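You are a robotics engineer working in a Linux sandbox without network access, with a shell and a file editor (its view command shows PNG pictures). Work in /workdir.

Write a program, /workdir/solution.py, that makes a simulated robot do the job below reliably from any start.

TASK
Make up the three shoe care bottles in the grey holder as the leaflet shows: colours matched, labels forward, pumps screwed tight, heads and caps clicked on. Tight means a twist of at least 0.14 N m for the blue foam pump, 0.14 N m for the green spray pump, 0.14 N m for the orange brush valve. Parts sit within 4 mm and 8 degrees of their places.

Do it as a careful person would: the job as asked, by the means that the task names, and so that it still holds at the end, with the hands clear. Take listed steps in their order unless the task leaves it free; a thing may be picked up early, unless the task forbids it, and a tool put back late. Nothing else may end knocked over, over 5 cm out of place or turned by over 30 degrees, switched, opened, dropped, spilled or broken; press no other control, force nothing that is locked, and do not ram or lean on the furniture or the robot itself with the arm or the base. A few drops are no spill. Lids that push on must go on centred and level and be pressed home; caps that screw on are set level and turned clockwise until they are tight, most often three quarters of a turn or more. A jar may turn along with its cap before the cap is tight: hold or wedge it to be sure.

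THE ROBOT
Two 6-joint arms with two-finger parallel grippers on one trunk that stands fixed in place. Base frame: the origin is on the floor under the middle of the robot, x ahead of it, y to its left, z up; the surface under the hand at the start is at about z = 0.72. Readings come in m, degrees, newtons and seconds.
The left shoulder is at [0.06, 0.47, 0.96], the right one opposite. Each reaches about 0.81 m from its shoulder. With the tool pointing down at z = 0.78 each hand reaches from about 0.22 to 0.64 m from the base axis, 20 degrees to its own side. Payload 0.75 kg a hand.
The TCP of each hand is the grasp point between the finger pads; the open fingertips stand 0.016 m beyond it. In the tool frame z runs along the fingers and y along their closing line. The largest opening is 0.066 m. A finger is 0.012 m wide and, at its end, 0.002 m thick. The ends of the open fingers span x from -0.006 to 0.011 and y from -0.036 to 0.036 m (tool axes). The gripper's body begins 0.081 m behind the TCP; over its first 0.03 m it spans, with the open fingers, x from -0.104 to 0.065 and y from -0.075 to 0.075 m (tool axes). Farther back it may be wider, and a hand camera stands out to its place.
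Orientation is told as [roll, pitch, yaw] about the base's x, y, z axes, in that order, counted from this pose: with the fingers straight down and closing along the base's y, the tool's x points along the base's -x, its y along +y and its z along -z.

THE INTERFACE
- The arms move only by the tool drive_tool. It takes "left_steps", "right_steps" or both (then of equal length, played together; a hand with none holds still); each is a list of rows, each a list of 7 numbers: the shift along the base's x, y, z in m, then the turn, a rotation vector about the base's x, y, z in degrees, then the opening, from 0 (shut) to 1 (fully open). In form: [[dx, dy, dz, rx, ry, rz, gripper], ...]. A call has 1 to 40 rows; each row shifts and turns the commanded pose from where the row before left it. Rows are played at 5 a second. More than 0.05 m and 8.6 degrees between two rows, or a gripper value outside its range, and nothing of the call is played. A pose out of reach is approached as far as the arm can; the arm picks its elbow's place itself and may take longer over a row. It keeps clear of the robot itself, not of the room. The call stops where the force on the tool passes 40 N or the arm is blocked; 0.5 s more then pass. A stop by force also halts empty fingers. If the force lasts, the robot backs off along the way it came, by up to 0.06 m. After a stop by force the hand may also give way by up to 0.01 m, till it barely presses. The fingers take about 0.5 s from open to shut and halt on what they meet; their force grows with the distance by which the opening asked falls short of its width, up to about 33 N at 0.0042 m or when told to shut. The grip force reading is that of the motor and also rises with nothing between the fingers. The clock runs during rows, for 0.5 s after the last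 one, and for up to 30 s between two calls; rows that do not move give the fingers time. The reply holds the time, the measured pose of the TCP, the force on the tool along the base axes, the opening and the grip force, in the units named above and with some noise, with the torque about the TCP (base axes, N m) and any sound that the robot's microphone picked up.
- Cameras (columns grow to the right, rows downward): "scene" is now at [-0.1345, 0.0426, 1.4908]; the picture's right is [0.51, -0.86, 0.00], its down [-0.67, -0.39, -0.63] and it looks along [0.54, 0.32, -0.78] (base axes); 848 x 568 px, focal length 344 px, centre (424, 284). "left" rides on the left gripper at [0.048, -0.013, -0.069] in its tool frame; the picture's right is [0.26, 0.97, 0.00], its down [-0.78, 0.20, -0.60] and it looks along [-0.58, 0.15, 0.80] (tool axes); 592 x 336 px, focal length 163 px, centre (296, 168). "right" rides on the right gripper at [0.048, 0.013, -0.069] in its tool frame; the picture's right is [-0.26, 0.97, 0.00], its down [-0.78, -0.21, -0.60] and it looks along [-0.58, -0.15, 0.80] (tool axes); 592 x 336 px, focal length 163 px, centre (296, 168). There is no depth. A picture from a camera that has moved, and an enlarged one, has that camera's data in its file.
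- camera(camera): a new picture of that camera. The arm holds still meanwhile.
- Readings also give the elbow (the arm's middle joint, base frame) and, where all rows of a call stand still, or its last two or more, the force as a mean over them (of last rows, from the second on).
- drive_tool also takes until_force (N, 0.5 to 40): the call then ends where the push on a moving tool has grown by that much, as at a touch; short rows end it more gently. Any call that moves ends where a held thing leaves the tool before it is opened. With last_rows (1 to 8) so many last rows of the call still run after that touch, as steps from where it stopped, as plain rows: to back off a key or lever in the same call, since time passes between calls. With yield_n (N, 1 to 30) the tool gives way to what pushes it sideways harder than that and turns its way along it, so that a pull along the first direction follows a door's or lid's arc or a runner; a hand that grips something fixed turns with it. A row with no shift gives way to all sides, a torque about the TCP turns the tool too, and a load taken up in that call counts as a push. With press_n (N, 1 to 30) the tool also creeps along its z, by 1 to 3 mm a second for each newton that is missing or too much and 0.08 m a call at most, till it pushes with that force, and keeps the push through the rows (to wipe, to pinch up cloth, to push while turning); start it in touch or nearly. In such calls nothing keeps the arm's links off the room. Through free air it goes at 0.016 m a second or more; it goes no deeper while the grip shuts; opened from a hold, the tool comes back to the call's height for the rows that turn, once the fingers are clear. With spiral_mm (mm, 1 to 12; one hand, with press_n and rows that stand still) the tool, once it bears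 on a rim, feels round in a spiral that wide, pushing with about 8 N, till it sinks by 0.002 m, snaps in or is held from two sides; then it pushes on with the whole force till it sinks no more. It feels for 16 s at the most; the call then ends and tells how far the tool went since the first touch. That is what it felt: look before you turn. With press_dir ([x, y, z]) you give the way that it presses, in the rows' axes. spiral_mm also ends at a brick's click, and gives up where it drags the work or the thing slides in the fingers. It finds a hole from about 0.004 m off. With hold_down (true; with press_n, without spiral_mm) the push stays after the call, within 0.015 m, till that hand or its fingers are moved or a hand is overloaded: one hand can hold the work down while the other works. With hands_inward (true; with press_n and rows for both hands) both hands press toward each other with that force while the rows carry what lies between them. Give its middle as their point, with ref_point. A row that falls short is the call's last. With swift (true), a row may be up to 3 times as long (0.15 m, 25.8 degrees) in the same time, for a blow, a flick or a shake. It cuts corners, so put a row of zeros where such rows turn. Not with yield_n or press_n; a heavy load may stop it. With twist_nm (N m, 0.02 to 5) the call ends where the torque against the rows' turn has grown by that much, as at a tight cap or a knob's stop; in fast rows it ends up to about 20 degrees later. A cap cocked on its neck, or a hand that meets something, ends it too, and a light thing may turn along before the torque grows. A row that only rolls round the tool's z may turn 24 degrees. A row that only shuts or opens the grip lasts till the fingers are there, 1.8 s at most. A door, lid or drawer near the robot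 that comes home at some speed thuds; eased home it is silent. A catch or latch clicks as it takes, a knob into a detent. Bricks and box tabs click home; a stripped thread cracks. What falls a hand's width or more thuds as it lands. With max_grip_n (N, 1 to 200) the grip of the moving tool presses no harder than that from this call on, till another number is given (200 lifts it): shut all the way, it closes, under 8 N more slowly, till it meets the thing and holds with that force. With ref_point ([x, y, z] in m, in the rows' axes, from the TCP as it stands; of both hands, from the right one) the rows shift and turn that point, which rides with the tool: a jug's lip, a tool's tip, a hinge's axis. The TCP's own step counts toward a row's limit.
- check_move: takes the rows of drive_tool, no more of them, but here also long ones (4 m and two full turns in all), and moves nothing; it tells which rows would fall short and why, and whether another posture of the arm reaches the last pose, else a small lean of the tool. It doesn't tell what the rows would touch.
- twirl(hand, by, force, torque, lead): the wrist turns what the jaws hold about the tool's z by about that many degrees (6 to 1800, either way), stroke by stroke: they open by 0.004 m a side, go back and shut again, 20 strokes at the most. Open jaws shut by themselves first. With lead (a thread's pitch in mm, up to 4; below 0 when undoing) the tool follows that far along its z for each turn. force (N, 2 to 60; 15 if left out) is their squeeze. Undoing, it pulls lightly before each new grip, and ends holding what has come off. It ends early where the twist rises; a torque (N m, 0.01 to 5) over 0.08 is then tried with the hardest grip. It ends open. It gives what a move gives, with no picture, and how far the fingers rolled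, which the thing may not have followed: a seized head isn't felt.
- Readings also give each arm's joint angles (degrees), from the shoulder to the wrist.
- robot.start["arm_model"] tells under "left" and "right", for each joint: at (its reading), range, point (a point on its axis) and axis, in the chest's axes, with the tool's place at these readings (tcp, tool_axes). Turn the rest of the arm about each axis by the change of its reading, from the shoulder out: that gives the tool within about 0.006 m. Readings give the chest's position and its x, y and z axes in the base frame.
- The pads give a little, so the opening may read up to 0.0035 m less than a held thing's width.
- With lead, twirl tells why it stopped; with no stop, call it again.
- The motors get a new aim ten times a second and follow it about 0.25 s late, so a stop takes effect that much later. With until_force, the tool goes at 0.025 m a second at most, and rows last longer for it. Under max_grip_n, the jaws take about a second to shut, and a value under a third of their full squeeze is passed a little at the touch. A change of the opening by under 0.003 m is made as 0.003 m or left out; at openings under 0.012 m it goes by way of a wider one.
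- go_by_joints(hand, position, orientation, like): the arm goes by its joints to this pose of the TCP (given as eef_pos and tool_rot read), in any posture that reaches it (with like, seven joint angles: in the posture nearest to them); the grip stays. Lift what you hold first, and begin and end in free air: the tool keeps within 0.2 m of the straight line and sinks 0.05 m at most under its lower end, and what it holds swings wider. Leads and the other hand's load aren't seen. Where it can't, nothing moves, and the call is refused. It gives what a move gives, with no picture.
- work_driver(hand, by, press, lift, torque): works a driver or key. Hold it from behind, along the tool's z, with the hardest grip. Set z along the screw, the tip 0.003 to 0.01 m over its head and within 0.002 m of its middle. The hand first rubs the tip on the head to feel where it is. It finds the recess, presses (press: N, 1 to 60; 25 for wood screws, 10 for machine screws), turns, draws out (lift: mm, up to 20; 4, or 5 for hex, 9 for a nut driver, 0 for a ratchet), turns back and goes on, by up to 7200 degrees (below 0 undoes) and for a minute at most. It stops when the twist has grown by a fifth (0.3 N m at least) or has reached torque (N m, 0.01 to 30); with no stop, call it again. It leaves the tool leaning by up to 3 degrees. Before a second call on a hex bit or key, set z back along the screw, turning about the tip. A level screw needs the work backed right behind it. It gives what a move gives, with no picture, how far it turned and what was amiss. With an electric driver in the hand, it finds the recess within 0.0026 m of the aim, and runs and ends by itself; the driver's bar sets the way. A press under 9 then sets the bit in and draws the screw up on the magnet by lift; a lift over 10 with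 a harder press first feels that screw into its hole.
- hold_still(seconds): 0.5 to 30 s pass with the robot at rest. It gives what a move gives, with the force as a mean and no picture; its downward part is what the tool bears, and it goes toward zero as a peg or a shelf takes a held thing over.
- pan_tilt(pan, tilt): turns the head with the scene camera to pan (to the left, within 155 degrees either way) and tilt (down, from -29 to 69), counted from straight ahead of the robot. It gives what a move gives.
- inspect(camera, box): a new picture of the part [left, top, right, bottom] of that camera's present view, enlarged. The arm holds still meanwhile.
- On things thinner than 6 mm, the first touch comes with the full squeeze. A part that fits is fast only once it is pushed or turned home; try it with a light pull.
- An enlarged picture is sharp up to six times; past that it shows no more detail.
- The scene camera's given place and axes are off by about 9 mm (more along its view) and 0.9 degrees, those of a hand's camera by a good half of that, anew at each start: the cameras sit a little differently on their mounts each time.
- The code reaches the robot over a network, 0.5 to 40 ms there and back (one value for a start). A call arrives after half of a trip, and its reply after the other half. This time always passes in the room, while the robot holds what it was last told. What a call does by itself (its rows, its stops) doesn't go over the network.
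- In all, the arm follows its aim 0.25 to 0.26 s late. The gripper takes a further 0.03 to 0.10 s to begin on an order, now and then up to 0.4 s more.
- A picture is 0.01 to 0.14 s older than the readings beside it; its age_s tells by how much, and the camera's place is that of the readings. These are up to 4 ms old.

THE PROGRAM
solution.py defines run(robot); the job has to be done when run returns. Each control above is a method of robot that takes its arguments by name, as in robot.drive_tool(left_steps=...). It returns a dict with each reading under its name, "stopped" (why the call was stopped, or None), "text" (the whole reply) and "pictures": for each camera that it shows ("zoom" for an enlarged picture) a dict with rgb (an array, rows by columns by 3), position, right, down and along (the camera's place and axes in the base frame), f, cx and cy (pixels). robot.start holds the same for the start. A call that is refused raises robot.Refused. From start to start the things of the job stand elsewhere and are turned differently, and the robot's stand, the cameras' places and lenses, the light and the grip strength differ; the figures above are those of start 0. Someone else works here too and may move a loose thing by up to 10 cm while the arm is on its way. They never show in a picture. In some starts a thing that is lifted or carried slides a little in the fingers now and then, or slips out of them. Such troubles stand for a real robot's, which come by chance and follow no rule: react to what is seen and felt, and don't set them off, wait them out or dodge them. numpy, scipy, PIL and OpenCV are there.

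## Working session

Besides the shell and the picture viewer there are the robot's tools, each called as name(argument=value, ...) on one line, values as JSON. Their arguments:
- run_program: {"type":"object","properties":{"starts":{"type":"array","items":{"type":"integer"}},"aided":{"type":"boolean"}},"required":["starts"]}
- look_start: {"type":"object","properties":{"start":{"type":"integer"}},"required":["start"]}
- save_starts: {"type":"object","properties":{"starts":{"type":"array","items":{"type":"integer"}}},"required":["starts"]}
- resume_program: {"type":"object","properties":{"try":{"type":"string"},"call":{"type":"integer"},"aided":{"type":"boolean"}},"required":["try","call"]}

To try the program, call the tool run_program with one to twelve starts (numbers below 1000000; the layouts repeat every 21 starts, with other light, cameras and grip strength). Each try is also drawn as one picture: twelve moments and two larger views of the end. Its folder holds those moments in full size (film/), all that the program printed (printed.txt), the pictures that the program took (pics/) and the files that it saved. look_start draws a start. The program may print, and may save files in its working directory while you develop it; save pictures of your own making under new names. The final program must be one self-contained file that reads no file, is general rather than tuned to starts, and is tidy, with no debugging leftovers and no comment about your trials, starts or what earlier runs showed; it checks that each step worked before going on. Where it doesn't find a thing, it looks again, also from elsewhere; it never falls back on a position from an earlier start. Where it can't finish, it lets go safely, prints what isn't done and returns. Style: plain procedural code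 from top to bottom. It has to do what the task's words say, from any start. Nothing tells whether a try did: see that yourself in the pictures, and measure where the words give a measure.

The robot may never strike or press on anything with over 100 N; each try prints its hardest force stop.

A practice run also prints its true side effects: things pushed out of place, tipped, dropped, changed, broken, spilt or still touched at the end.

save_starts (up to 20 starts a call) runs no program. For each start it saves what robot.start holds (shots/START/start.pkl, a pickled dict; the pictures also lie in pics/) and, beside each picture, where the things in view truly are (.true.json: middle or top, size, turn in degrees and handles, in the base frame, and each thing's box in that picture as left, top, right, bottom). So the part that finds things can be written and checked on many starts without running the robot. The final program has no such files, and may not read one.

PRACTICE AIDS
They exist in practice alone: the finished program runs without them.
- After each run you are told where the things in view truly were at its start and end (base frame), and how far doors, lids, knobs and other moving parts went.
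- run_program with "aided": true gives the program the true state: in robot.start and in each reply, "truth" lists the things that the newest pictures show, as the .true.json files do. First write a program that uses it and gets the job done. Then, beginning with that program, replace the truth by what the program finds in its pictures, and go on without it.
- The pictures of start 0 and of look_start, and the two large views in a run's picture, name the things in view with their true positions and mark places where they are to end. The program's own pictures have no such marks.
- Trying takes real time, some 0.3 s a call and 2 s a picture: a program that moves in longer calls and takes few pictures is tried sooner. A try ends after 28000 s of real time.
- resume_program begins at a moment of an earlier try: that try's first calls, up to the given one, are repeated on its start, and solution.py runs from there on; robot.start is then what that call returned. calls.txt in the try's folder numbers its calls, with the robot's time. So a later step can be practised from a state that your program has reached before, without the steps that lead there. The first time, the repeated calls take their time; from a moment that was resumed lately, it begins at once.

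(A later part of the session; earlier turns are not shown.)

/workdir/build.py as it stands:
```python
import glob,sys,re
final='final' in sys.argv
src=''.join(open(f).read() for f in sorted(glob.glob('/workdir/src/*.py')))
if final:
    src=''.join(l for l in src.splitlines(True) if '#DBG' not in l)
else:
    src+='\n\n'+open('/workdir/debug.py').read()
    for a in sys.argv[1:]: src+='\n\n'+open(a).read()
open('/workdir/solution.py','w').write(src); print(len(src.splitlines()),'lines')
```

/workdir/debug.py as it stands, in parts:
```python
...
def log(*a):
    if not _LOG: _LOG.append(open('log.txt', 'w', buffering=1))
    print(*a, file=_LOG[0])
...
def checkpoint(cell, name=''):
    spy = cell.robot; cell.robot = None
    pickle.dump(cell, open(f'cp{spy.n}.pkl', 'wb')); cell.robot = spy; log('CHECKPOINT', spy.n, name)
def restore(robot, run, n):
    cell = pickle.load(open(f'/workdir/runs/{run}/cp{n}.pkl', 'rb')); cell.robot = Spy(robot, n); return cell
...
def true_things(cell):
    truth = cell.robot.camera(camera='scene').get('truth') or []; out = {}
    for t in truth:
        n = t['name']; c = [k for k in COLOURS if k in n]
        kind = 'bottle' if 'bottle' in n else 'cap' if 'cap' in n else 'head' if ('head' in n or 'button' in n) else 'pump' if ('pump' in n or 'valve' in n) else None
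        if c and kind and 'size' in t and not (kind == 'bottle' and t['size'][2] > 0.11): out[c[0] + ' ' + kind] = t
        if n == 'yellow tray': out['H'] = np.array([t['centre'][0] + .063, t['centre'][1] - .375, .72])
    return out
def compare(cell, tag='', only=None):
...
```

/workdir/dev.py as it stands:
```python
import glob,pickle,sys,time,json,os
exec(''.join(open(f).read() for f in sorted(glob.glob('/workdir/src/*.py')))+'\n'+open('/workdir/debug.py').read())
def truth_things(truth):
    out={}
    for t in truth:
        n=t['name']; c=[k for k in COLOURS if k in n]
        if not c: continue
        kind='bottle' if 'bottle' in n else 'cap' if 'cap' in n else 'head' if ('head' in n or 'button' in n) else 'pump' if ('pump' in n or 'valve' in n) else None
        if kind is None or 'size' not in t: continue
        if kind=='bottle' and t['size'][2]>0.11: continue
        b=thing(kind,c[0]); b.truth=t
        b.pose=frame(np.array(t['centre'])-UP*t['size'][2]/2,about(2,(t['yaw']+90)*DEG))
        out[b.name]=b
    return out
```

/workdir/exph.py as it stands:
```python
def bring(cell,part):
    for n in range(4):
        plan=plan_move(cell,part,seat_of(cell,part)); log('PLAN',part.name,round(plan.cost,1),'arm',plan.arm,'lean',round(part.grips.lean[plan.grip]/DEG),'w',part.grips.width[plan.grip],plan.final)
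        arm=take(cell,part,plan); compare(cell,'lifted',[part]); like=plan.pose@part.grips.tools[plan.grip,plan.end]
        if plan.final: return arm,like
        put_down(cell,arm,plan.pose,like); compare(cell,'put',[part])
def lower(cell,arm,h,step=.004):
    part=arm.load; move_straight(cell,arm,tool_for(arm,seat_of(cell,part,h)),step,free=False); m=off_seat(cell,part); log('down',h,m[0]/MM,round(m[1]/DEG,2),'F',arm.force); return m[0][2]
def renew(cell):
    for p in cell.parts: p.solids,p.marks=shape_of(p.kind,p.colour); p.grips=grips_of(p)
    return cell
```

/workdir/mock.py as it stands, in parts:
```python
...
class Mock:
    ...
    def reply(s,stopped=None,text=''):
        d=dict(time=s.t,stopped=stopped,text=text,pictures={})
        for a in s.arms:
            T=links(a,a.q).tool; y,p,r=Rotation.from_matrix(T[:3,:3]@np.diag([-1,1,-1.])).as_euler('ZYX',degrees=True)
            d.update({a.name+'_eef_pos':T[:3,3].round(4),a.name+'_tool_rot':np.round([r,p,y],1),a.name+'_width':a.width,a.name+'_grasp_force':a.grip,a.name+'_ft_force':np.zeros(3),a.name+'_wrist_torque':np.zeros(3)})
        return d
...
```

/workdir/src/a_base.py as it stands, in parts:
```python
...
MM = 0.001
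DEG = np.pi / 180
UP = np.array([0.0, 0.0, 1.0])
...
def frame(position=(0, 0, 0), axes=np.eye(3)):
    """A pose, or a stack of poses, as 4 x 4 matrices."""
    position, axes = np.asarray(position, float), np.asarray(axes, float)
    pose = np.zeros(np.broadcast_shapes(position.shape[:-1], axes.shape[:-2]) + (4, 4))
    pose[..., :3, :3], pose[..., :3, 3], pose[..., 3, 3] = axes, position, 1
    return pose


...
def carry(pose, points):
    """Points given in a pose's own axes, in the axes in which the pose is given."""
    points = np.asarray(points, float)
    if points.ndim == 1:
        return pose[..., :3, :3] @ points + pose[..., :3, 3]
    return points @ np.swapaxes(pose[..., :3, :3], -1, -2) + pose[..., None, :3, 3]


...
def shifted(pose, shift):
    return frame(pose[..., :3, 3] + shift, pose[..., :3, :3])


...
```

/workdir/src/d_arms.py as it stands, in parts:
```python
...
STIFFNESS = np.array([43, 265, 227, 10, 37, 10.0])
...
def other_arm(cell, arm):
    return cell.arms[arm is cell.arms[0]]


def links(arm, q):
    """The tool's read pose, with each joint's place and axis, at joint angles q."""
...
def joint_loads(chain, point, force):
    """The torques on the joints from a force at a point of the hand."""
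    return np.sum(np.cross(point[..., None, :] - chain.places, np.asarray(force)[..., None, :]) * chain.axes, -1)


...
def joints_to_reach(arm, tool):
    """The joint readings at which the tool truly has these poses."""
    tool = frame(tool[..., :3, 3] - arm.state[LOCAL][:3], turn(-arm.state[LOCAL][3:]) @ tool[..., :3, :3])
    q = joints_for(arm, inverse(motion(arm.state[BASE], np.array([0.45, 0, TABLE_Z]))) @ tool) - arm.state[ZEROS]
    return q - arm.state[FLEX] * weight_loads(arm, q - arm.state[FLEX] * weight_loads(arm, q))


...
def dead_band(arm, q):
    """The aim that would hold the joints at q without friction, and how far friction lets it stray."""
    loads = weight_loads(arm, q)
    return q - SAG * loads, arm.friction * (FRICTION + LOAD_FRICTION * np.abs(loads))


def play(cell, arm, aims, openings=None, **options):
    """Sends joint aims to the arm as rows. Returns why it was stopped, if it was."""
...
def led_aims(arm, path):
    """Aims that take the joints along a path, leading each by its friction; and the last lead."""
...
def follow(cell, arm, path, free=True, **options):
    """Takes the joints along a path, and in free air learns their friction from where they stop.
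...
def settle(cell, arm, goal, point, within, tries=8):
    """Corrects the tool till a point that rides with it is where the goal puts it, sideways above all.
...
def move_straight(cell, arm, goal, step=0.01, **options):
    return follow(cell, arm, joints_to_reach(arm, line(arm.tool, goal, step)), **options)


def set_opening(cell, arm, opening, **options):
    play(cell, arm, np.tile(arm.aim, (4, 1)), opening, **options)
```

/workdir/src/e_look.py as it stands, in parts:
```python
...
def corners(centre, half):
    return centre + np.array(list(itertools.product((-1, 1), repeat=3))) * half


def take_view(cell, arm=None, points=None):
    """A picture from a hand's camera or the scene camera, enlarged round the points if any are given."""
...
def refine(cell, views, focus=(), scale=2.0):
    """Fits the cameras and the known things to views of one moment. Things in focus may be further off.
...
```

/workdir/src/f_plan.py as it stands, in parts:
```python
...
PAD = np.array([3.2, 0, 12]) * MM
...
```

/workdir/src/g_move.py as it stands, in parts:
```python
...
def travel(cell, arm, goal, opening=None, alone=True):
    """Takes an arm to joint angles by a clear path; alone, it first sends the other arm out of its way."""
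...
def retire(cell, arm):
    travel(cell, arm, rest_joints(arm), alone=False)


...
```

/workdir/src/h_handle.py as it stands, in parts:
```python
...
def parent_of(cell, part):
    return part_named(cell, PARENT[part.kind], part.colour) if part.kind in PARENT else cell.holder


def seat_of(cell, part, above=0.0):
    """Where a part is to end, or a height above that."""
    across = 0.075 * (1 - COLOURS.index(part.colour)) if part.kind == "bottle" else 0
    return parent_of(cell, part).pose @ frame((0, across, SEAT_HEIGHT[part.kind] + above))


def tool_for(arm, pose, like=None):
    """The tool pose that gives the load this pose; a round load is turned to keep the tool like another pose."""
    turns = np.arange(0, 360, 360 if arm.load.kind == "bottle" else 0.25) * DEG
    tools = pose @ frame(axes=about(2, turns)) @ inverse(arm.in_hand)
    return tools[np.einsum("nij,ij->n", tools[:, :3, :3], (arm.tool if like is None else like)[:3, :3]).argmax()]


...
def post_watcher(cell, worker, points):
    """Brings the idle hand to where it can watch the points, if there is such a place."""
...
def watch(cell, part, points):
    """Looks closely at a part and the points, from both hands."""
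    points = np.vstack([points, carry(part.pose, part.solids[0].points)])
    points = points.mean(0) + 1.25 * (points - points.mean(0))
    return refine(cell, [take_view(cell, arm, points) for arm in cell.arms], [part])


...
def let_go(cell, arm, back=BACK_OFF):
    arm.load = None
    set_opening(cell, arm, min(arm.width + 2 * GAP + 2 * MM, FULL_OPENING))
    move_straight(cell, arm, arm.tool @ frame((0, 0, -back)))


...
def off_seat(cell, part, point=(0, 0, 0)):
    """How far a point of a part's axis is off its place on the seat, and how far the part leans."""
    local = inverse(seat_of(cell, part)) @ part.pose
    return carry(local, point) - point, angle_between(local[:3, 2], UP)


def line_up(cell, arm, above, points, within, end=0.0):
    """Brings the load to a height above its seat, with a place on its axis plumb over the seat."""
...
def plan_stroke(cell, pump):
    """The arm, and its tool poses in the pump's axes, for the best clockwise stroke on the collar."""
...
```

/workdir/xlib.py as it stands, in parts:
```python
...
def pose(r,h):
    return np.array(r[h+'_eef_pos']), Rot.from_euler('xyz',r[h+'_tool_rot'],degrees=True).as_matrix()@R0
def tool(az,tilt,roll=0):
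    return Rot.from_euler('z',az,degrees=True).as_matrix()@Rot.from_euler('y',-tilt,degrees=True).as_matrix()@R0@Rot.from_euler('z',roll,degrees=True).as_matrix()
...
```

```bash
cd /workdir
ls runs | tail -8; ls runs/020_start19 | head -30; tail -30 runs/020_start19/log.txt | cut -c1-260; cat mock.py | head -120
```

```text
014_start9
015_start19
015_start9
016_start19
017_start19
018_start19
019_start19
020_start19
calls.txt
cp644.pkl
film
film.png
fit069.jpg
fit070.jpg
fit071.jpg
fit072.jpg
log.txt
moves.pkl
pics
printed.txt
solution.py
S 4 12 yaw 52.0 z 0.805 tilt 1 lag [0 0.1 -0.2 -0.1 0.1 0.4] pos [-0.6 -0.4 -2.5] F [3.9 4.2 -1.2] Tz 0.08 t5 -0.06 
  #621  889.3 r  5 [486.3 -11.1 839.5] w34.2 g 7.9 F [2.5 1.5 0.5] T [0.06 -0.01 0.05]  
S 4 24 yaw 40.0 z 0.805 tilt 1 lag [-0 0.1 -0.3 0.1 0.1 0] pos [-0.6 -0.5 -2.5] F [2.5 1.5 0.5] Tz 0.05 t5 -0.05 
  #623  890.8 r  5 [485.8 -11.6 839.5] w34.2 g 8.0 F [2.1 2.2 -0.3] T [0.03 0.02 0.05]  
S 4 36 yaw 28.0 z 0.805 tilt 1 lag [-0.1 0.2 -0.5 0.3 0.2 0] pos [-0.8 -1 -2.5] F [2.1 2.2 -0.3] Tz 0.05 t5 -0.04 
  #625  892.4 r  5 [486.1 -10.2 839.1] w34.2 g 7.9 F [3.6 2.3 0] T [-0.07 0.03 0.07]  
S 4 48 yaw 16.0 z 0.805 tilt 1 lag [-0.2 -0.1 0.1 0.5 0 -0.3] pos [-0.3 0.3 -2.9] F [3.6 2.3 0] Tz 0.07 t5 -0.07 
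  #627  894.0 r  5 [485.8 -10.3 839.1] w34.2 g 8.2 F [3.6 3.6 -1] T [0.04 -0.06 0.09]  
S 4 60 yaw 4.0 z 0.804 tilt 1 lag [-0.1 0 -0.2 0.2 0.3 -0] pos [-0.4 0.1 -2.9] F [3.6 3.6 -1] Tz 0.09 t5 -0.09 
  #629  895.6 r  5 [485.5 -10.3 839] w34.2 g 7.6 F [-2.7 -2.5 -0.1] T [0.07 0.03 0.03]  
S 4 72 yaw -8.0 z 0.804 tilt 1 lag [-0.1 -0 -0.1 0.3 0.1 -0.1] pos [-0.6 -0.1 -3] F [-2.7 -2.5 -0.1] Tz 0.03 t5 -0.00 
  #631  897.1 r  5 [485.9 -9.8 839] w34.2 g 8.0 F [-3.2 -2.6 0.4] T [0.06 -0.03 0.08]  
S 4 84 yaw -20.0 z 0.804 tilt 1 lag [-0.1 -0.3 0.5 0.2 -0.5 0.1] pos [-0.2 0.1 -3] F [-3.2 -2.6 0.4] Tz 0.08 t5 -0.06 
  #633  898.7 r  5 [486.2 -9.6 838.9] w34.2 g 7.8 F [-2.5 -3.1 0.3] T [0.12 0.01 0.08]  
S 4 96 yaw -32.0 z 0.804 tilt 1 lag [0 -0.4 0.6 -0.1 -0.5 0.4] pos [0.2 0.1 -3.1] F [-2.5 -3.1 0.3] Tz 0.08 t5 -0.03 
  #635  900.3 r  5 [486 -9.4 838.8] w34.2 g 7.8 F [-2.2 -3.3 0.4] T [0.09 0.06 0.06]  
S 4 108 yaw -44.0 z 0.804 tilt 1 lag [-0.1 -0.4 0.6 0.3 -0.5 -0.2] pos [0.1 0.1 -3.2] F [-2.2 -3.3 0.4] Tz 0.06 t5 -0.02 
  #637  901.9 r  5 [486.1 -8.9 838.4] w34.2 g 8.0 F [-2.9 -3.4 0.2] T [0.09 -0.02 0.12]  
S 4 120 yaw -56.0 z 0.804 tilt 1 lag [-0.1 -0.7 1.1 0.1 -0.8 0.1] pos [0.1 0.3 -3.5] F [-2.9 -3.4 0.2] Tz 0.12 t5 -0.08 
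  #639  904.3 r  4 [485.9 -8.9 838.3] w45.1 g 0.0 F [0.6 0.3 0.1] T [0 -0.02 0]  
  #640  908.7 r 19 [488.6 -10.2 843] w45.1 g 0.1 F [1.7 1.9 0] T [-0.02 0 -0.02]  
      err [-0.08 0.07 -0.31 0.11 -0.01 0.19] way [-1 1 -1 1 1 -1] [1.2 0.5 1.1] [1.22 1.05 1.01 0.52 1.48 1.06]
  #641  910.0 r  4 [486.6 -12.9 842] w45.1 g 0.0 F [-2.6 -2.3 -0.9] T [0.01 -0.01 0.01]  
      err [-0.09 -0.36 0.64 -0.07 0.08 -0.4] way [1 -1 1 -1 1 -1] [-0.8 -2.3 0.1] [1.22 1.05 1 0.51 1.48 1.07]
  #642  912.6 r 10 [492 -27.3 887.5] w45.1 g 0.0 F [2 2 -0.2] T [0.01 0.01 0.01]  
      err [0.1 0.29 -0.22 0.1 -0.2 -0.15] way [-1 -1 -1 -1 1 1] [-0 1.7 -1.6] [1.43 0.89 0.66 0.5 1.48 1.06]
FIT 72 r[-0 0.4 0.5 -0 -0 -0]  Ho:29/42 bB:24/25 gB:33/33 oB:19/19 bP:30/45 gP:47/57 bH:26/46 oC:61/61 gP[0.4 -2 -2.6 0.1 -0 -0]
TRUTH screwed gP[0.3 -1.4 1.4] true[0 0 84] yaw-56.0 tilt0 mine tilt1.0
seat [0.26 -1.71 2.58]
CHECKPOINT 644 screwed
"""Offline stand-in for the robot: my own kinematics, servo and a painter's renderer. Only for catching bugs."""
from dev import *
import copy
LY=pickle.load(open('/workdir/layouts.pkl','rb'))
START=pickle.load(open('/workdir/shots/0/start.pkl','rb'))
RGB=dict(blue=(45,85,175),green=(45,130,55),orange=(225,120,45),white=(240,240,235),dark=(45,45,48),light=(245,245,245))
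PALE=dict(blue=(140,175,225),green=(135,195,140),orange=(240,180,125))
class Mock:
    class Refused(Exception): pass
    def __init__(s,lay,seed=0):
        s.r=r=np.random.default_rng(seed); H,ps=LY[lay]; s.t=0
        s.holder=thing('holder',pose=frame(H)); s.rack=thing('rack',pose=frame(H+(-.073,-.225,0))); s.bench=bench(s.holder)
        s.parts=[thing(k,c,ps[f'{c} {k}'].copy()) for k in ('bottle','pump','head','cap') for c in COLOURS]
        for p in s.parts: p.skin=skin(p.solids,4*MM); p.screw=0; p.on=False
        s.arms=[make_arm(START,'left',1),make_arm(START,'right',-1)]
        for a in s.arms:
            a.state=r.normal(size=30)*CALIBRATION_SIGMA*.6; a.state[BASE]=0; a.state[LOCAL]=0; a.friction=r.uniform(.8,1.2,6)
            a.q=joints_for(a,read_tool(START,a.name)); a.cmd=links(a,a.aim+r.normal(size=6)*.2*DEG).tool; a.width=FULL_OPENING; a.grip=0; place_hand(a)
        s.err=motion(r.normal(size=6)*np.r_[[5*MM]*3,[.5*DEG]*3],np.array([-.13,.04,1.49])); s.lens=lens_of(START['pictures']['scene']); s.hits={}
        s.start={**s.reply(),'pictures':START['pictures']}
    def reply(s,stopped=None,text=''):
        d=dict(time=s.t,stopped=stopped,text=text,pictures={})
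        for a in s.arms:
            T=links(a,a.q).tool; y,p,r=Rotation.from_matrix(T[:3,:3]@np.diag([-1,1,-1.])).as_euler('ZYX',degrees=True)
            d.update({a.name+'_eef_pos':T[:3,3].round(4),a.name+'_tool_rot':np.round([r,p,y],1),a.name+'_width':a.width,a.name+'_grasp_force':a.grip,a.name+'_ft_force':np.zeros(3),a.name+'_wrist_torque':np.zeros(3)})
        return d
    def pan_tilt(s,pan,tilt):
        s.lens.pose=frame(s.lens.pose[:3,3],about(2,pan*DEG)@about(1,tilt*DEG)@np.array([[0,0,1.],[-1,0,0],[0,-1,0]])); return s.reply()
    def hold_still(s,seconds): s.t+=seconds; return s.reply()
    def camera(s,camera): return s.inspect(camera,None)
    def inspect(s,camera,box):
        a=next((a for a in s.arms if a.name==camera),None); L=a.lens if a else s.lens
        read=links(a,a.q).tool@a.mount if a else L.pose; true=a.tool@true_mount(a) if a else s.err@L.pose
        k=L.size[0]/(box[2]-box[0]) if box else 1; c=((L.centre+.5)-(box[:2] if box else 0))*k
        v=Record(pose=true,f=L.f*k,centre=c-.5,size=L.size); im=np.full((L.size[1],L.size[0],3),(185,180,168),np.uint8); todo=[]
        for b in [s.holder,s.rack]+s.parts+s.bench[4:8]+[thing('hand',pose=x.tool,solids=(finger_shape if x is a else hand_shape)(x.width)) for x in s.arms]:
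            for p in b.solids:
                col=(PALE if b.kind=='cap' else RGB).get(p.tone,RGB['dark'] if b.kind=='hand' else (70,70,70) if b.kind=='holder' else (225,225,222))
                if b.kind=='holder' and p.tone: col=(95,95,97)
                P=carry(b.pose,p.points); items=[(P,col)]
                if p is b.solids[-1 if b.kind=='bottle' else 0]: items+=[(carry(b.pose,m.points),RGB[m.tone]) for m in b.marks if (carry(inverse(b.pose),true[:3,3])-m.points.mean(0))@m.normal>0]
                if b.kind=='bottle' and p is b.solids[0] and carry(inverse(b.pose),true[:3,3])[0]<-.021: items+=[(carry(b.pose,panel(-21,-17,17,z0,z1,'').points),RGB['white']) for z0,z1 in((10,38),(64,76))]
                todo.append((np.linalg.norm(P.mean(0)-true[:3,3])+.2*(b.kind=='holder')*(P[:,2].max()<.73)+.03*(b.kind=='holder'),items))
        for _,items in sorted(todo,key=lambda t:-t[0]):
            for P,col in items:
                px,d=project(v,P); px=px[d>.012]
                if len(px)>2: cv2.fillConvexPoly(im,cv2.convexHull((np.clip(px,-3e4,3e4)*16).round().astype(np.int32)),col,cv2.LINE_AA,4)
        pic=dict(rgb=im,position=read[:3,3],right=read[:3,0],down=read[:3,1],along=read[:3,2],f=v.f,cx=c[0],cy=c[1]); s.t+=.1
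        return dict(pictures={'zoom' if box else camera:pic},text='',stopped=None)
    def seat(s,p):
        par=s.holder if p.kind=='bottle' else next(b for b in s.parts if b.colour==p.colour and b.kind==PARENT[p.kind])
        return par.pose@frame((0,.075*(1-COLOURS.index(p.colour))*(p.kind=='bottle'),SEAT_HEIGHT[p.kind]))
    def drive_tool(s,left_steps=None,right_steps=None,**o):
        a=s.arms[left_steps is None]; rows=np.array(left_steps or right_steps); text=''
        assert len(rows)<=40 and np.linalg.norm(rows[:,:3],axis=1).max()<=.05 and np.linalg.norm(rows[:,3:6],axis=1).max()<=8.6 and 0<=rows[:,6].min() and rows[:,6].max()<=1
        for row in rows:
            s.t+=.2; a.cmd=frame(a.cmd[:3,3]+row[:3],turn(row[3:6]*DEG)@a.cmd[:3,:3]); aim=joints_for(a,a.cmd); mid,band=dead_band(a,a.q)
            q0=a.q; q1=np.clip(a.q,aim+a.q-mid-band,aim+a.q-mid+band); p=a.load
            for f in np.linspace(0,1,9)[1:] if p else [1]:
                last=a.q; z0=p and p.pose[2,3]; a.q=q0+f*(q1-q0); place_hand(a)
                if p and p.pose[2,3]<z0-1e-5 and p.pose[2,3]<.93:
                    rel=(inverse(s.seat(p))@p.pose)[:3,3]
                    if carry(p.pose,hull_points(p))[:,2].min()<TABLE_Z-3e-4 or (np.hypot(*rel[:2])<.004 and rel[2]<-3e-4):
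                        a.q=last; place_hand(a); text='click' if p.kind in('head','cap') and np.hypot(*rel[:2])<.004 else ''; break
            w=row[6]*FULL_OPENING
            if p and w>a.width+1e-3:
                a.load=None; a.grip=0; rel=(inverse(s.seat(p))@p.pose)
                if np.hypot(*rel[:2,3])<.004 and rel[2,3]<.02: p.pose=s.seat(p); p.on=True
                else:
                    p.pose=motion(np.r_[0,0,0,turn_vector(swing(p.pose[:3,2],p.pose[:3,2]*((1,1,0) if p.kind=='pump' else UP)))],core(p))@p.pose
                    p.pose=shifted(p.pose,(TABLE_Z-carry(p.pose,hull_points(p))[:,2].min())*UP)
            if a.load is None:
                if w<a.width:
                    for b in s.parts:
                        P=carry(inverse(a.tool)@b.pose,b.skin); P=P[(np.abs(P[:,0]-.0032)<.006)&(P[:,2]<.0165)&(P[:,2]>0)&(np.abs(P[:,1])<a.width/2+.001)]
                        if len(P) and np.ptp(P[:,1])>w:
                            w=np.ptp(P[:,1]); a.load=b; a.grip=33; a.in_hand=frame((0,-(P[:,1].max()+P[:,1].min())/2,0))@inverse(a.tool)@b.pose; place_hand(a); break
                a.width=w
            for b in [s.holder,s.rack]+s.parts+s.bench:
                if b is not a.load and np.linalg.norm(b.pose[:3,3]-a.tool[:3,3])<.6:
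                    c=clearance(carry(a.tool,HAND_POINTS+a.width*HAND_SLIDE)[None],[b],floor=0)[0]
                    if c<-.5*MM: s.hits[b.name]=min(s.hits.get(b.name,0),round(c/MM,1))
        s.t+=.5; return s.reply(text=text)
if __name__=='__main__':
    os.makedirs('/workdir/v/m'+sys.argv[2],exist_ok=True); os.chdir('/workdir/v/m'+sys.argv[2])
    if sys.argv[1]!='-': exec(open('/workdir/'+sys.argv[1]).read())
    m=Mock(int(sys.argv[2])); t=time.time()
    try: run(m)
    finally: print('lay',sys.argv[2],'cpu %.0f'%(time.time()-t),'robot %.0f'%m.t,'hits',m.hits,'on',[short(p) for p in m.parts if p.on])
```

```bash
cd /workdir; ls runs/020_start19/film; tail -5 runs/020_start19/calls.txt; cat runs/020_start19/printed.txt | head; grep -n "^S " runs/020_start19/log.txt | sed -n '55,68p' | cut -c1-220
```

```text
00_403s.png
01_652s.png
02_712s.png
03_780s.png
04_803s.png
05_829s.png
06_838s.png
07_858s.png
08_865s.png
09_892s.png
10_899s.png
11_913s.png
640 908.7 s drive_tool
641 910.0 s drive_tool
642 912.6 s drive_tool
643 912.6 s camera
644 912.9 s camera
159:S 4 84 yaw -101.0 z 0.803 tilt 1 lag [-0.1 -0.1 0.4 0.2 -0.3 0.4] pos [1 -0.4 -0.6] F [-2.5 2.8 0] Tz 0.05 t5 -0.05 
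161:S 4 96 yaw -114.0 z 0.803 tilt 1 lag [-0.1 0.1 0.1 0.3 -0.1 -0] pos [0.5 -0.2 -0.6] F [-2.2 2 -0.1] Tz 0.06 t5 -0.02 
163:S 4 108 yaw -126.0 z 0.803 tilt 1 lag [-0.1 -0 0.3 0.2 -0.3 0.1] pos [0.4 -0.3 -0.6] F [-3 1.9 0.7] Tz 0.06 t5 -0.02 
165:S 4 120 yaw -138.0 z 0.803 tilt 1 lag [-0.1 0 0.2 0.2 -0.1 0.2] pos [0.3 -0.3 -0.7] F [-3.1 2.4 1.1] Tz 0.06 t5 -0.03 
167:S 4 132 yaw -149.0 z 0.803 tilt 1 lag [0 -0.1 0.5 0 -0.3 0.7] pos [0.4 -0.7 -1] F [-4.9 1.7 0.8] Tz 0.22 t5 -0.17 
169:S 4 144 yaw -159.0 z 0.803 tilt 1 lag [-0.1 -0.3 0.7 0.2 -0.7 0.5] pos [0.1 -0.3 -1.2] F [-4.4 1.8 0.7] Tz 0.26 t5 -0.26 
196:S 0 12 yaw 168.0 z 0.809 tilt 0 lag [0.2 0.5 -0.4 -0.3 -0 0.4] pos [0.2 -0.8 1.7] F [2.6 3.3 0.3] Tz 0.06 t5 -0.04 
198:S 0 24 yaw 156.0 z 0.808 tilt 0 lag [0.1 0.6 -0.5 0 0.2 -0.1] pos [0.2 -0.8 1.5] F [2.2 1.6 1] Tz 0.04 t5 -0.01 
200:S 0 36 yaw 145.0 z 0.808 tilt 0 lag [0.2 0.3 -0 -0.3 -0.2 0.5] pos [0.6 -0.4 1.5] F [3.6 2.9 0.2] Tz 0.04 t5 -0.05 
202:S 0 48 yaw 132.0 z 0.808 tilt 0 lag [0.1 0.5 -0.5 -0.3 0.3 0.2] pos [0.4 -0.3 1.5] F [2.3 2.2 2.3] Tz 0.06 t5 -0.04 
204:S 0 60 yaw 120.0 z 0.808 tilt 1 lag [0 0.2 0.2 0 -0.3 -0.1] pos [0.8 0.3 1.3] F [1.6 2.8 0.4] Tz 0.06 t5 -0.04 
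206:S 0 72 yaw 109.0 z 0.808 tilt 0 lag [-0 0.2 0.3 0.1 -0.4 0.2] pos [0.4 0.3 1.1] F [-2.5 -3.9 0.4] Tz 0.05 t5 -0.05 
208:S 0 84 yaw 97.0 z 0.808 tilt 0 lag [0 0.2 0.2 -0 -0.3 0.4] pos [0.5 0.2 1.1] F [-3.7 -3.4 1.5] Tz 0.08 t5 -0.06 
210:S 0 96 yaw 84.0 z 0.808 tilt 0 lag [-0 -0 0.6 0.1 -0.7 -0] pos [0.7 0.2 0.9] F [-3.2 -3.9 2.2] Tz 0.08 t5 -0.06 
```

```bash
cd /workdir; cat > exp10.py <<'E'
def run(robot):
    cell=renew(restore(robot,'020_start19',644))
    for pump,force,opt in ((cell.parts[4],200,dict(twist_nm=.2)),(cell.parts[3],200,None)):
        pump.pose=seat_of(cell,pump,.001 if opt else 0)
        S=plan_stroke(cell,pump); arm=S.arm; log('STROKE',arm.name,S.lean/DEG,len(S.grips)*4)
        base=frame(pump.pose[:3,3]); T=base@S.grips
        travel(cell,arm,joints_to_reach(arm,T[0]@frame((0,0,-.05))),.05); refine(cell,[take_view(cell,arm)],[pump])
        base=frame(pump.pose[:3,3]); T=base@S.grips; move_straight(cell,arm,T[0])
        def state(k,path,st):
            tt=true_things(cell); t=tt.get(pump.name); b=tt.get(pump.colour+' bottle') or {}; ch=links(arm,arm.q); tw5=ch.axes[5]@arm.torque
            log('S',4*k,'yaw',t and t['yaw'],'z',t and t['centre'][2],'b',b.get('yaw'),b.get('tilt'),'lag',((path[-1]-arm.q)/DEG).round(1),'pos',((carry(arm.tool,PAD)-carry(T[0],PAD))/MM).round(1),'F',arm.force,'Tz',arm.torque[2],'t5 %.2f'%tw5,st or '')
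        for n in range(2 if opt else 1):
            settle(cell,arm,T[0],PAD,1*MM); set_opening(cell,arm,0,max_grip_n=force); log('GRIP',n,arm.width,cell.reply[arm.name+'_grasp_force'])
            if opt:
                path=joints_to_reach(arm,shifted(T[1:],-.001*UP)); aims,lead=led_aims(arm,path); st=play(cell,arm,np.vstack([aims,aims[-1],aims[-1]]),**opt); state(len(T),path,st); k=len(T)
                k=int(np.abs(path-arm.q).sum(1).argmin())+1; log('reached',k*4)
            else:
                for k in range(1,min(len(T),22)):
                    path=joints_to_reach(arm,T[k:k+1]); aims,lead=led_aims(arm,path); st=play(cell,arm,np.vstack([aims,aims[-1],aims[-1]])); state(k,path,st)
            set_opening(cell,arm,.045); state(k,path,'open')
            if opt and n==0: follow(cell,arm,joints_to_reach(arm,T[:k+1][::-1][::2])); follow(cell,arm,joints_to_reach(arm,T[0]))
        move_straight(cell,arm,arm.tool@frame((0,0,-.05))); refine(cell,[take_view(cell,arm)],[pump]); compare(cell,'screwed',[pump]); log('seat',off_seat(cell,pump)[0]/MM)
        checkpoint(cell,'screwed')
E
python3 build.py exph.py exp10.py
```

```text
1724 lines
```

resume_program(try="020_start19", call=644, aided=true)

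```text
start 19: the program ran to its end; ended at 1002 s after 77 calls; force stops 0; side effects: none; picture: runs/021_start19/film.png
truly, at the start (base frame, m): blue bottle middle [0.336, 0.157, 0.771], turned -179.0 degrees; green bottle middle [0.343, 0.079, 0.771], turned -82.0 degrees; orange bottle middle [0.319, -0.081, 0.771], turned -23.0 degrees; blue foam pump middle [0.376, -0.363, 0.737], turned 125.0 degrees; blue foam head middle [0.38, -0.056, 0.729], turned 166.0 degrees; pale blue cap middle [0.502, -0.321, 0.74], turned -134.0 degrees; green spray pump middle [0.4, -0.125, 0.737], turned 104.0 degrees; green spray button middle [0.524, 0.152, 0.729], turned 91.0 degrees; pale green cap middle [0.437, -0.331, 0.74], turned 78.0 degrees; orange brush valve middle [0.476, -0.185, 0.737], turned 88.0 degrees; orange brush head middle [0.47, 0.202, 0.731], turned -49.0 degrees; pale orange cap middle [0.365, -0.002, 0.74], turned 174.0 degrees; dryer door middle [0.53, -0.517, 0.844], turned to 0.0 degrees (shut 0.0, open 110.0); dryer dial middle [0.526, -0.6, 0.988], turned to 0.0 degrees (shut 0.0, open 180.0); dryer start key middle [0.532, -0.688, 0.996], slid to -0.0 (shut 0.0, open 0.004); care set leaflet middle [0.724, -0.524, 1.163], turned -111.0 degrees
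truly, at the end (base frame, m): blue bottle middle [0.468, 0.055, 0.777], turned -91.0 degrees; green bottle middle [0.468, -0.02, 0.777], turned -90.0 degrees; orange bottle middle [0.469, -0.094, 0.777], turned -90.0 degrees; blue foam pump middle [0.468, 0.055, 0.803], turned -165.0 degrees; blue foam head middle [0.38, -0.056, 0.729], turned 166.0 degrees; pale blue cap middle [0.502, -0.321, 0.74], turned -134.0 degrees; green spray pump middle [0.468, -0.02, 0.803], turned -173.0 degrees; green spray button middle [0.524, 0.152, 0.729], turned 91.0 degrees; pale green cap middle [0.437, -0.331, 0.74], turned 78.0 degrees; orange brush valve middle [0.476, -0.185, 0.737], turned 88.0 degrees; orange brush head middle [0.47, 0.202, 0.731], turned -49.0 degrees; pale orange cap middle [0.365, -0.002, 0.74], turned 174.0 degrees; grey cloth middle [0.657, 0.009, 0.722], its own corners [[0.522, 0.132, 0.722], [0.531, -0.117, 0.724], [0.783, -0.111, 0.722], [0.774, 0.139, 0.722]], 100% lying open; dryer dial middle [0.526, -0.6, 0.988], turned to 0.0 degrees (shut 0.0, open 180.0); spare plastic tub middle [0.66, 0.24, 0.751], turned -87.0 degrees; dryer door middle [0.53, -0.517, 0.844], turned to 0.0 degrees (shut 0.0, open 110.0)
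truly, parts that move: dryer door turns from 0 (shut) to 110 (open) degrees: 0 at the start, 0 to 0 on the way, 0 at the end; dryer dial turns from 0 (shut) to 180 (open) degrees: 0 at the start, 0 to 0 on the way, 0 at the end; dryer start key slides from 0 (shut) to 4 (open) mm: -0 at the start, -0 to -0 on the way, -0 at the end
```

```bash
cd /workdir; grep -E "^S |STROKE|GRIP|reached|twist|TRUTH|^seat|CHECKP" runs/021_start19/log.txt | cut -c1-250; grep -E "^  #" runs/021_start19/log.txt | grep -vE "\] +$" | cut -c1-300
```

```text
STROKE right 20.0 132
GRIP 0 0.0338 27.8
  #654  933.9 r 34 [485.9 -9.6 834.6] w33.8 g 28.1 F [1.4 3.6 2.4] T [-0.21 0.15 -0.08] {'twist_nm': 0.2} stopped in row 30 (right hand): the torque grew by the amount asked; the commanded pose is now the measured one stopped in row 30 (right hand): 
S 132 yaw -171.0 z 0.803 b -92.0 0 lag [0.5 4 -8.2 -0.9 8 11.6] pos [-0.3 0.2 -2.8] F [1.4 3.6 2.4] Tz -0.08 t5 -0.01 stopped in row 30 (right hand): the torque grew by the amount asked; the commanded pose is now the measured one
reached 116
S 116 yaw -171.0 z 0.803 b -92.0 0 lag [0.6 4 -8.7 -1.3 8.4 11.9] pos [-1.8 0.2 -5.8] F [2.2 3.2 -0.8] Tz -0.05 t5 0.04 open
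GRIP 1 0.0336 28.0
  #662  945.0 r 34 [486.9 -11.5 838.4] w33.6 g 27.5 F [-3.3 -3.1 -0.7] T [0.07 0 -0.01] {'twist_nm': 0.2} stopped in row 3 (right hand): the torque grew by the amount asked; the commanded pose is now the measured one stopped in row 3 (right hand): th
S 132 yaw -173.0 z 0.804 b -90.0 0 lag [12.2 0.5 -0.5 -38.6 0.1 146.1] pos [-0.9 -0.6 1] F [-3.3 -3.1 -0.7] Tz -0.01 t5 0.00 stopped in row 3 (right hand): the torque grew by the amount asked; the commanded pose is now the measured one
reached 4
S 4 yaw -173.0 z 0.803 b -90.0 0 lag [12.2 0.6 -0.6 -38.5 0.2 146.2] pos [-0.6 -0.9 0.8] F [-0.8 -0.4 0.1] Tz -0.04 t5 0.03 open
TRUTH screwed gP[0.5 -0.2 -0.1] true[0 0 83] yaw-173.0 tilt0 mine tilt0.2
seat [0.06 -0.32 0.03]
CHECKPOINT 668 screwed
STROKE left 10.0 144
GRIP 0 0.0334 27.8
S 4 yaw -162.0 z 0.803 b -92.0 0 lag [0 0.2 -0.5 0 0.4 0.6] pos [-0.5 0.2 -0.3] F [2.8 -6 -0.1] Tz 0.27 t5 -0.27 
S 8 yaw -166.0 z 0.803 b -92.0 0 lag [-0 0.4 -0.9 0.2 0.6 0.6] pos [-0.7 0.4 -0.4] F [4 -4.5 -0.4] Tz 0.27 t5 -0.28 
S 12 yaw -166.0 z 0.803 b -92.0 0 lag [-0.1 0.1 -0.3 0.3 0 1] pos [-0.9 0.5 -0.4] F [0.9 -2.7 -1.9] Tz 0.42 t5 -0.44 
S 16 yaw -166.0 z 0.803 b -92.0 0 lag [-0.2 0.1 -0.3 0.4 0.2 0.7] pos [0.3 0.7 -0.2] F [4.3 -5.7 0.2] Tz 0.26 t5 -0.25 
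S 20 yaw -166.0 z 0.803 b -92.0 0 lag [-0.1 0.2 -0.4 -0.1 0.5 0.6] pos [1.3 1 -0.3] F [5.6 -4 -0.5] Tz 0.42 t5 -0.39 
S 24 yaw -166.0 z 0.803 b -92.0 0 lag [-0.4 0.1 -0.3 0.4 0.6 0.6] pos [2.2 1 -0.5] F [4.8 -4.8 -1.6] Tz 0.41 t5 -0.41 
S 28 yaw -166.0 z 0.803 b -92.0 0 lag [-0.2 -0.1 0 0.1 0.2 0.4] pos [1.8 0.7 -0.5] F [5.4 -5 -0.1] Tz 0.36 t5 -0.35 
S 32 yaw -166.0 z 0.803 b -92.0 0 lag [-0.1 0.2 -0.6 -0.2 0.7 0.5] pos [1.1 0.6 -0.9] F [6.1 -5.3 -0.3] Tz 0.29 t5 -0.27 
S 36 yaw -166.0 z 0.803 b -92.0 0 lag [-0.3 -0.1 0.1 0.5 0 0.2] pos [0.9 0.7 -1.1] F [4.1 -5.1 -0.5] Tz 0.28 t5 -0.26 
S 40 yaw -166.0 z 0.803 b -92.0 0 lag [-0.1 -0.3 0.3 0.2 -0.2 0.1] pos [0.2 0.5 -1.3] F [4 -3.9 0] Tz 0.16 t5 -0.15 
S 44 yaw -166.0 z 0.803 b -92.0 0 lag [-0.2 -0 -0.2 0.5 0.1 0] pos [-0.2 1 -1.6] F [3 -4 0.5] Tz 0.16 t5 -0.13 
S 48 yaw -166.0 z 0.803 b -92.0 0 lag [-0.2 -0.2 0.1 0.4 -0.2 0.6] pos [-0.3 0.6 -1.7] F [2.2 -1.7 -2.9] Tz 0.5 t5 -0.48 
S 52 yaw -166.0 z 0.803 b -92.0 0 lag [-0.2 -0.3 0.2 0.3 -0 1.2] pos [0.6 0.3 -1.8] F [4.1 -5.3 -0.3] Tz 0.6 t5 -0.58 
S 56 yaw -166.0 z 0.803 b -92.0 0 lag [-0.3 -0.3 0.2 0.7 -0.1 1] pos [0.6 0.3 -1.8] F [3.7 -5.2 -1.9] Tz 0.48 t5 -0.49 
S 60 yaw -166.0 z 0.803 b -92.0 0 lag [-0.1 -0.3 0.3 0.3 -0.3 0.5] pos [0.1 0.4 -1.7] F [4.5 -4.3 0.5] Tz 0.44 t5 -0.42 
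S 64 yaw -166.0 z 0.803 b -92.0 0 lag [-0.2 -0.3 0.3 0.6 -0.3 0.3] pos [-0 0.5 -1.6] F [4.2 -5.3 -0.4] Tz 0.35 t5 -0.34 
S 68 yaw -166.0 z 0.803 b -92.0 0 lag [-0.1 -0.1 -0.2 0.1 0 0.7] pos [-0.5 1 -1.7] F [2.9 -4.3 -0.8] Tz 0.28 t5 -0.27 
S 72 yaw -166.0 z 0.803 b -92.0 0 lag [-0.2 -0.1 -0.1 0.3 -0.3 0.4] pos [-0.9 1.6 -1.4] F [-1.5 0.3 -2.9] Tz 0.21 t5 -0.20 
S 76 yaw -166.0 z 0.803 b -92.0 0 lag [-0.1 -0 -0.1 0.3 -0.3 0.4] pos [-0.7 1.6 -0.9] F [-1.5 1.6 -2.8] Tz 0.2 t5 -0.19 
S 80 yaw -166.0 z 0.804 b -92.0 1 lag [-0.2 -0 -0.2 0.4 -0 -0.1] pos [0 1.2 -1] F [-3.8 2.6 -1.1] Tz 0.11 t5 -0.11 
S 84 yaw -166.0 z 0.804 b -92.0 0 lag [-0.3 -0.1 -0 0.5 -0.2 0.5] pos [-0.1 1.3 -1.1] F [-5 4.1 0.6] Tz 0.46 t5 -0.43 
S 84 yaw -165.0 z 0.803 b -91.0 0 lag [-0.3 -0.1 0.1 0.4 -0.2 0.1] pos [0.9 1.7 -0.9] F [-3.1 2.2 -0.5] Tz 0.02 t5 -0.02 open
TRUTH screwed bP[0.5 0.3 -0.1] true[0 75 83] yaw-165.0 tilt0 mine tilt0.2
seat [0.06 0.03 0.27]
CHECKPOINT 721 screwed
  #653  926.6 r  4 [488.4 -11.2 836] w33.8 g 27.8 F [-0.7 1.6 0.3] T [0.13 0 0.02] {'max_grip_n': 200} 
  #654  933.9 r 34 [485.9 -9.6 834.6] w33.8 g 28.1 F [1.4 3.6 2.4] T [-0.21 0.15 -0.08] {'twist_nm': 0.2} stopped in row 30 (right hand): the torque grew by the amount asked; the commanded pose is now the measured one stopped in row 30 (right hand): the torque grew by the amount asked; the commanded
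  #661  944.0 r  4 [487.7 -11.5 837.5] w33.6 g 28.0 F [-3.2 -3.3 0.1] T [-0.01 -0.03 0.05] {'max_grip_n': 200} 
  #662  945.0 r 34 [486.9 -11.5 838.4] w33.6 g 27.5 F [-3.3 -3.1 -0.7] T [0.07 0 -0.01] {'twist_nm': 0.2} stopped in row 3 (right hand): the torque grew by the amount asked; the commanded pose is now the measured one stopped in row 3 (right hand): the torque grew by the amount asked; the commanded p
  #674  973.3 l  4 [488.4 65.4 837.8] w33.4 g 27.8 F [-2.2 3.7 0.1] T [-0.05 -0.15 0.02] {'max_grip_n': 200} 
```

```bash
cd /workdir
cat > exp11.py <<'E'
def push(cell,arm,q0,point,force):
    ch=links(arm,q0); tau=joint_loads(ch,carry(ch.tool,point),-force*UP); mid,band=dead_band(arm,q0)
    aim=mid+tau/STIFFNESS+band*np.clip(tau/.3,-1,1)
    return play(cell,arm,np.array([(arm.aim+aim)/2,aim,aim,aim]))
def run(robot):
    cell=renew(restore(robot,'021_start19',721))
    for part in (cell.parts[6],cell.parts[7]):
        arm,like=bring(cell,part); pump=parent_of(cell,part)
        travel(cell,arm,joints_to_reach(arm,tool_for(arm,seat_of(cell,part,.03),like)))
        pts=carry(pump.pose,corners(np.array([0,0,.025]),np.array([.018,.018,.025])))
        post_watcher(cell,arm,pts); watch(cell,part,pts); compare(cell,'hover',[part]); checkpoint(cell,'hover')
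        line_up(cell,arm,.014,pts,.8*MM); compare(cell,'lined',[part]); checkpoint(cell,'lined')
        for h in (.009,.005,.001):
            lower(cell,arm,h,.003); compare(cell,'down',[part,pump])
        watch(cell,part,pts); point=arm.in_hand[:3,3]
        for f in (2,4,6,8,10,13,16,20):
            st=push(cell,arm,joints_to_reach(arm,tool_for(arm,seat_of(cell,part,off_seat(cell,part)[0][2]))),point,f); m=off_seat(cell,part); log('PUSH',f,m[0]/MM,round(m[1]/DEG,2),'F',arm.force,st); compare(cell,'push',[part,pump])
        watch(cell,part,pts); push(cell,arm,arm.q,point,0)
        let_go(cell,arm); watch(cell,part,pts); compare(cell,'placed',[part]); m=off_seat(cell,part); log('seat',m[0]/MM,m[1]/DEG)
        retire(cell,other_arm(cell,arm)); checkpoint(cell,'placed')
E
python3 build.py exph.py exp11.py
```

```text
1721 lines
```

resume_program(try="021_start19", call=721, aided=true)

```text
start 19: the program ran to its end; ended at 1217 s after 160 calls; force stops 1, the hardest at 40 N; side effects: none; picture: runs/022_start19/film.png
truly, at the start (base frame, m): blue bottle middle [0.336, 0.157, 0.771], turned -179.0 degrees; green bottle middle [0.343, 0.079, 0.771], turned -82.0 degrees; orange bottle middle [0.319, -0.081, 0.771], turned -23.0 degrees; blue foam pump middle [0.376, -0.363, 0.737], turned 125.0 degrees; blue foam head middle [0.38, -0.056, 0.729], turned 166.0 degrees; pale blue cap middle [0.502, -0.321, 0.74], turned -134.0 degrees; green spray pump middle [0.4, -0.125, 0.737], turned 104.0 degrees; green spray button middle [0.524, 0.152, 0.729], turned 91.0 degrees; pale green cap middle [0.437, -0.331, 0.74], turned 78.0 degrees; orange brush valve middle [0.476, -0.185, 0.737], turned 88.0 degrees; orange brush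 head middle [0.47, 0.202, 0.731], turned -49.0 degrees; pale orange cap middle [0.365, -0.002, 0.74], turned 174.0 degrees; dryer door middle [0.53, -0.517, 0.844], turned to 0.0 degrees (shut 0.0, open 110.0); dryer dial middle [0.526, -0.6, 0.988], turned to 0.0 degrees (shut 0.0, open 180.0); dryer start key middle [0.532, -0.688, 0.996], slid to -0.0 (shut 0.0, open 0.004); care set leaflet middle [0.724, -0.524, 1.163], turned -111.0 degrees
truly, at the end (base frame, m): blue bottle middle [0.469, 0.054, 0.777], turned -90.0 degrees; green bottle middle [0.468, -0.02, 0.777], turned -90.0 degrees; orange bottle middle [0.469, -0.094, 0.777], turned -90.0 degrees; blue foam pump middle [0.469, 0.054, 0.803], turned -164.0 degrees; blue foam head middle [0.438, 0.017, 0.769], turned 30.0 degrees; pale blue cap middle [0.502, -0.321, 0.74], turned -134.0 degrees; green spray pump middle [0.468, -0.02, 0.803], turned -173.0 degrees; green spray button middle [0.468, -0.02, 0.852], turned 103.0 degrees; pale green cap middle [0.437, -0.331, 0.74], turned 78.0 degrees; orange brush valve middle [0.476, -0.185, 0.737], turned 88.0 degrees; orange brush head middle [0.47, 0.202, 0.731], turned -49.0 degrees; pale orange cap middle [0.365, -0.002, 0.74], turned 174.0 degrees; dryer dial middle [0.526, -0.6, 0.988], turned to 0.0 degrees (shut 0.0, open 180.0); grey cloth middle [0.657, 0.009, 0.722], its own corners [[0.522, 0.132, 0.722], [0.531, -0.117, 0.724], [0.783, -0.111, 0.722], [0.774, 0.139, 0.722]], 100% lying open; neutral polish lid middle [0.57, -0.2, 0.74], turned -80.0 degrees; neutral polish tin middle [0.57, -0.2, 0.731], turned -80.0 degrees
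truly, parts that move: dryer door turns from 0 (shut) to 110 (open) degrees: 0 at the start, 0 to 0 on the way, 0 at the end; dryer dial turns from 0 (shut) to 180 (open) degrees: 0 at the start, 0 to 0 on the way, 0 at the end; dryer start key slides from 0 (shut) to 4 (open) mm: -0 at the start, -0 to -0 on the way, -0 at the end
```

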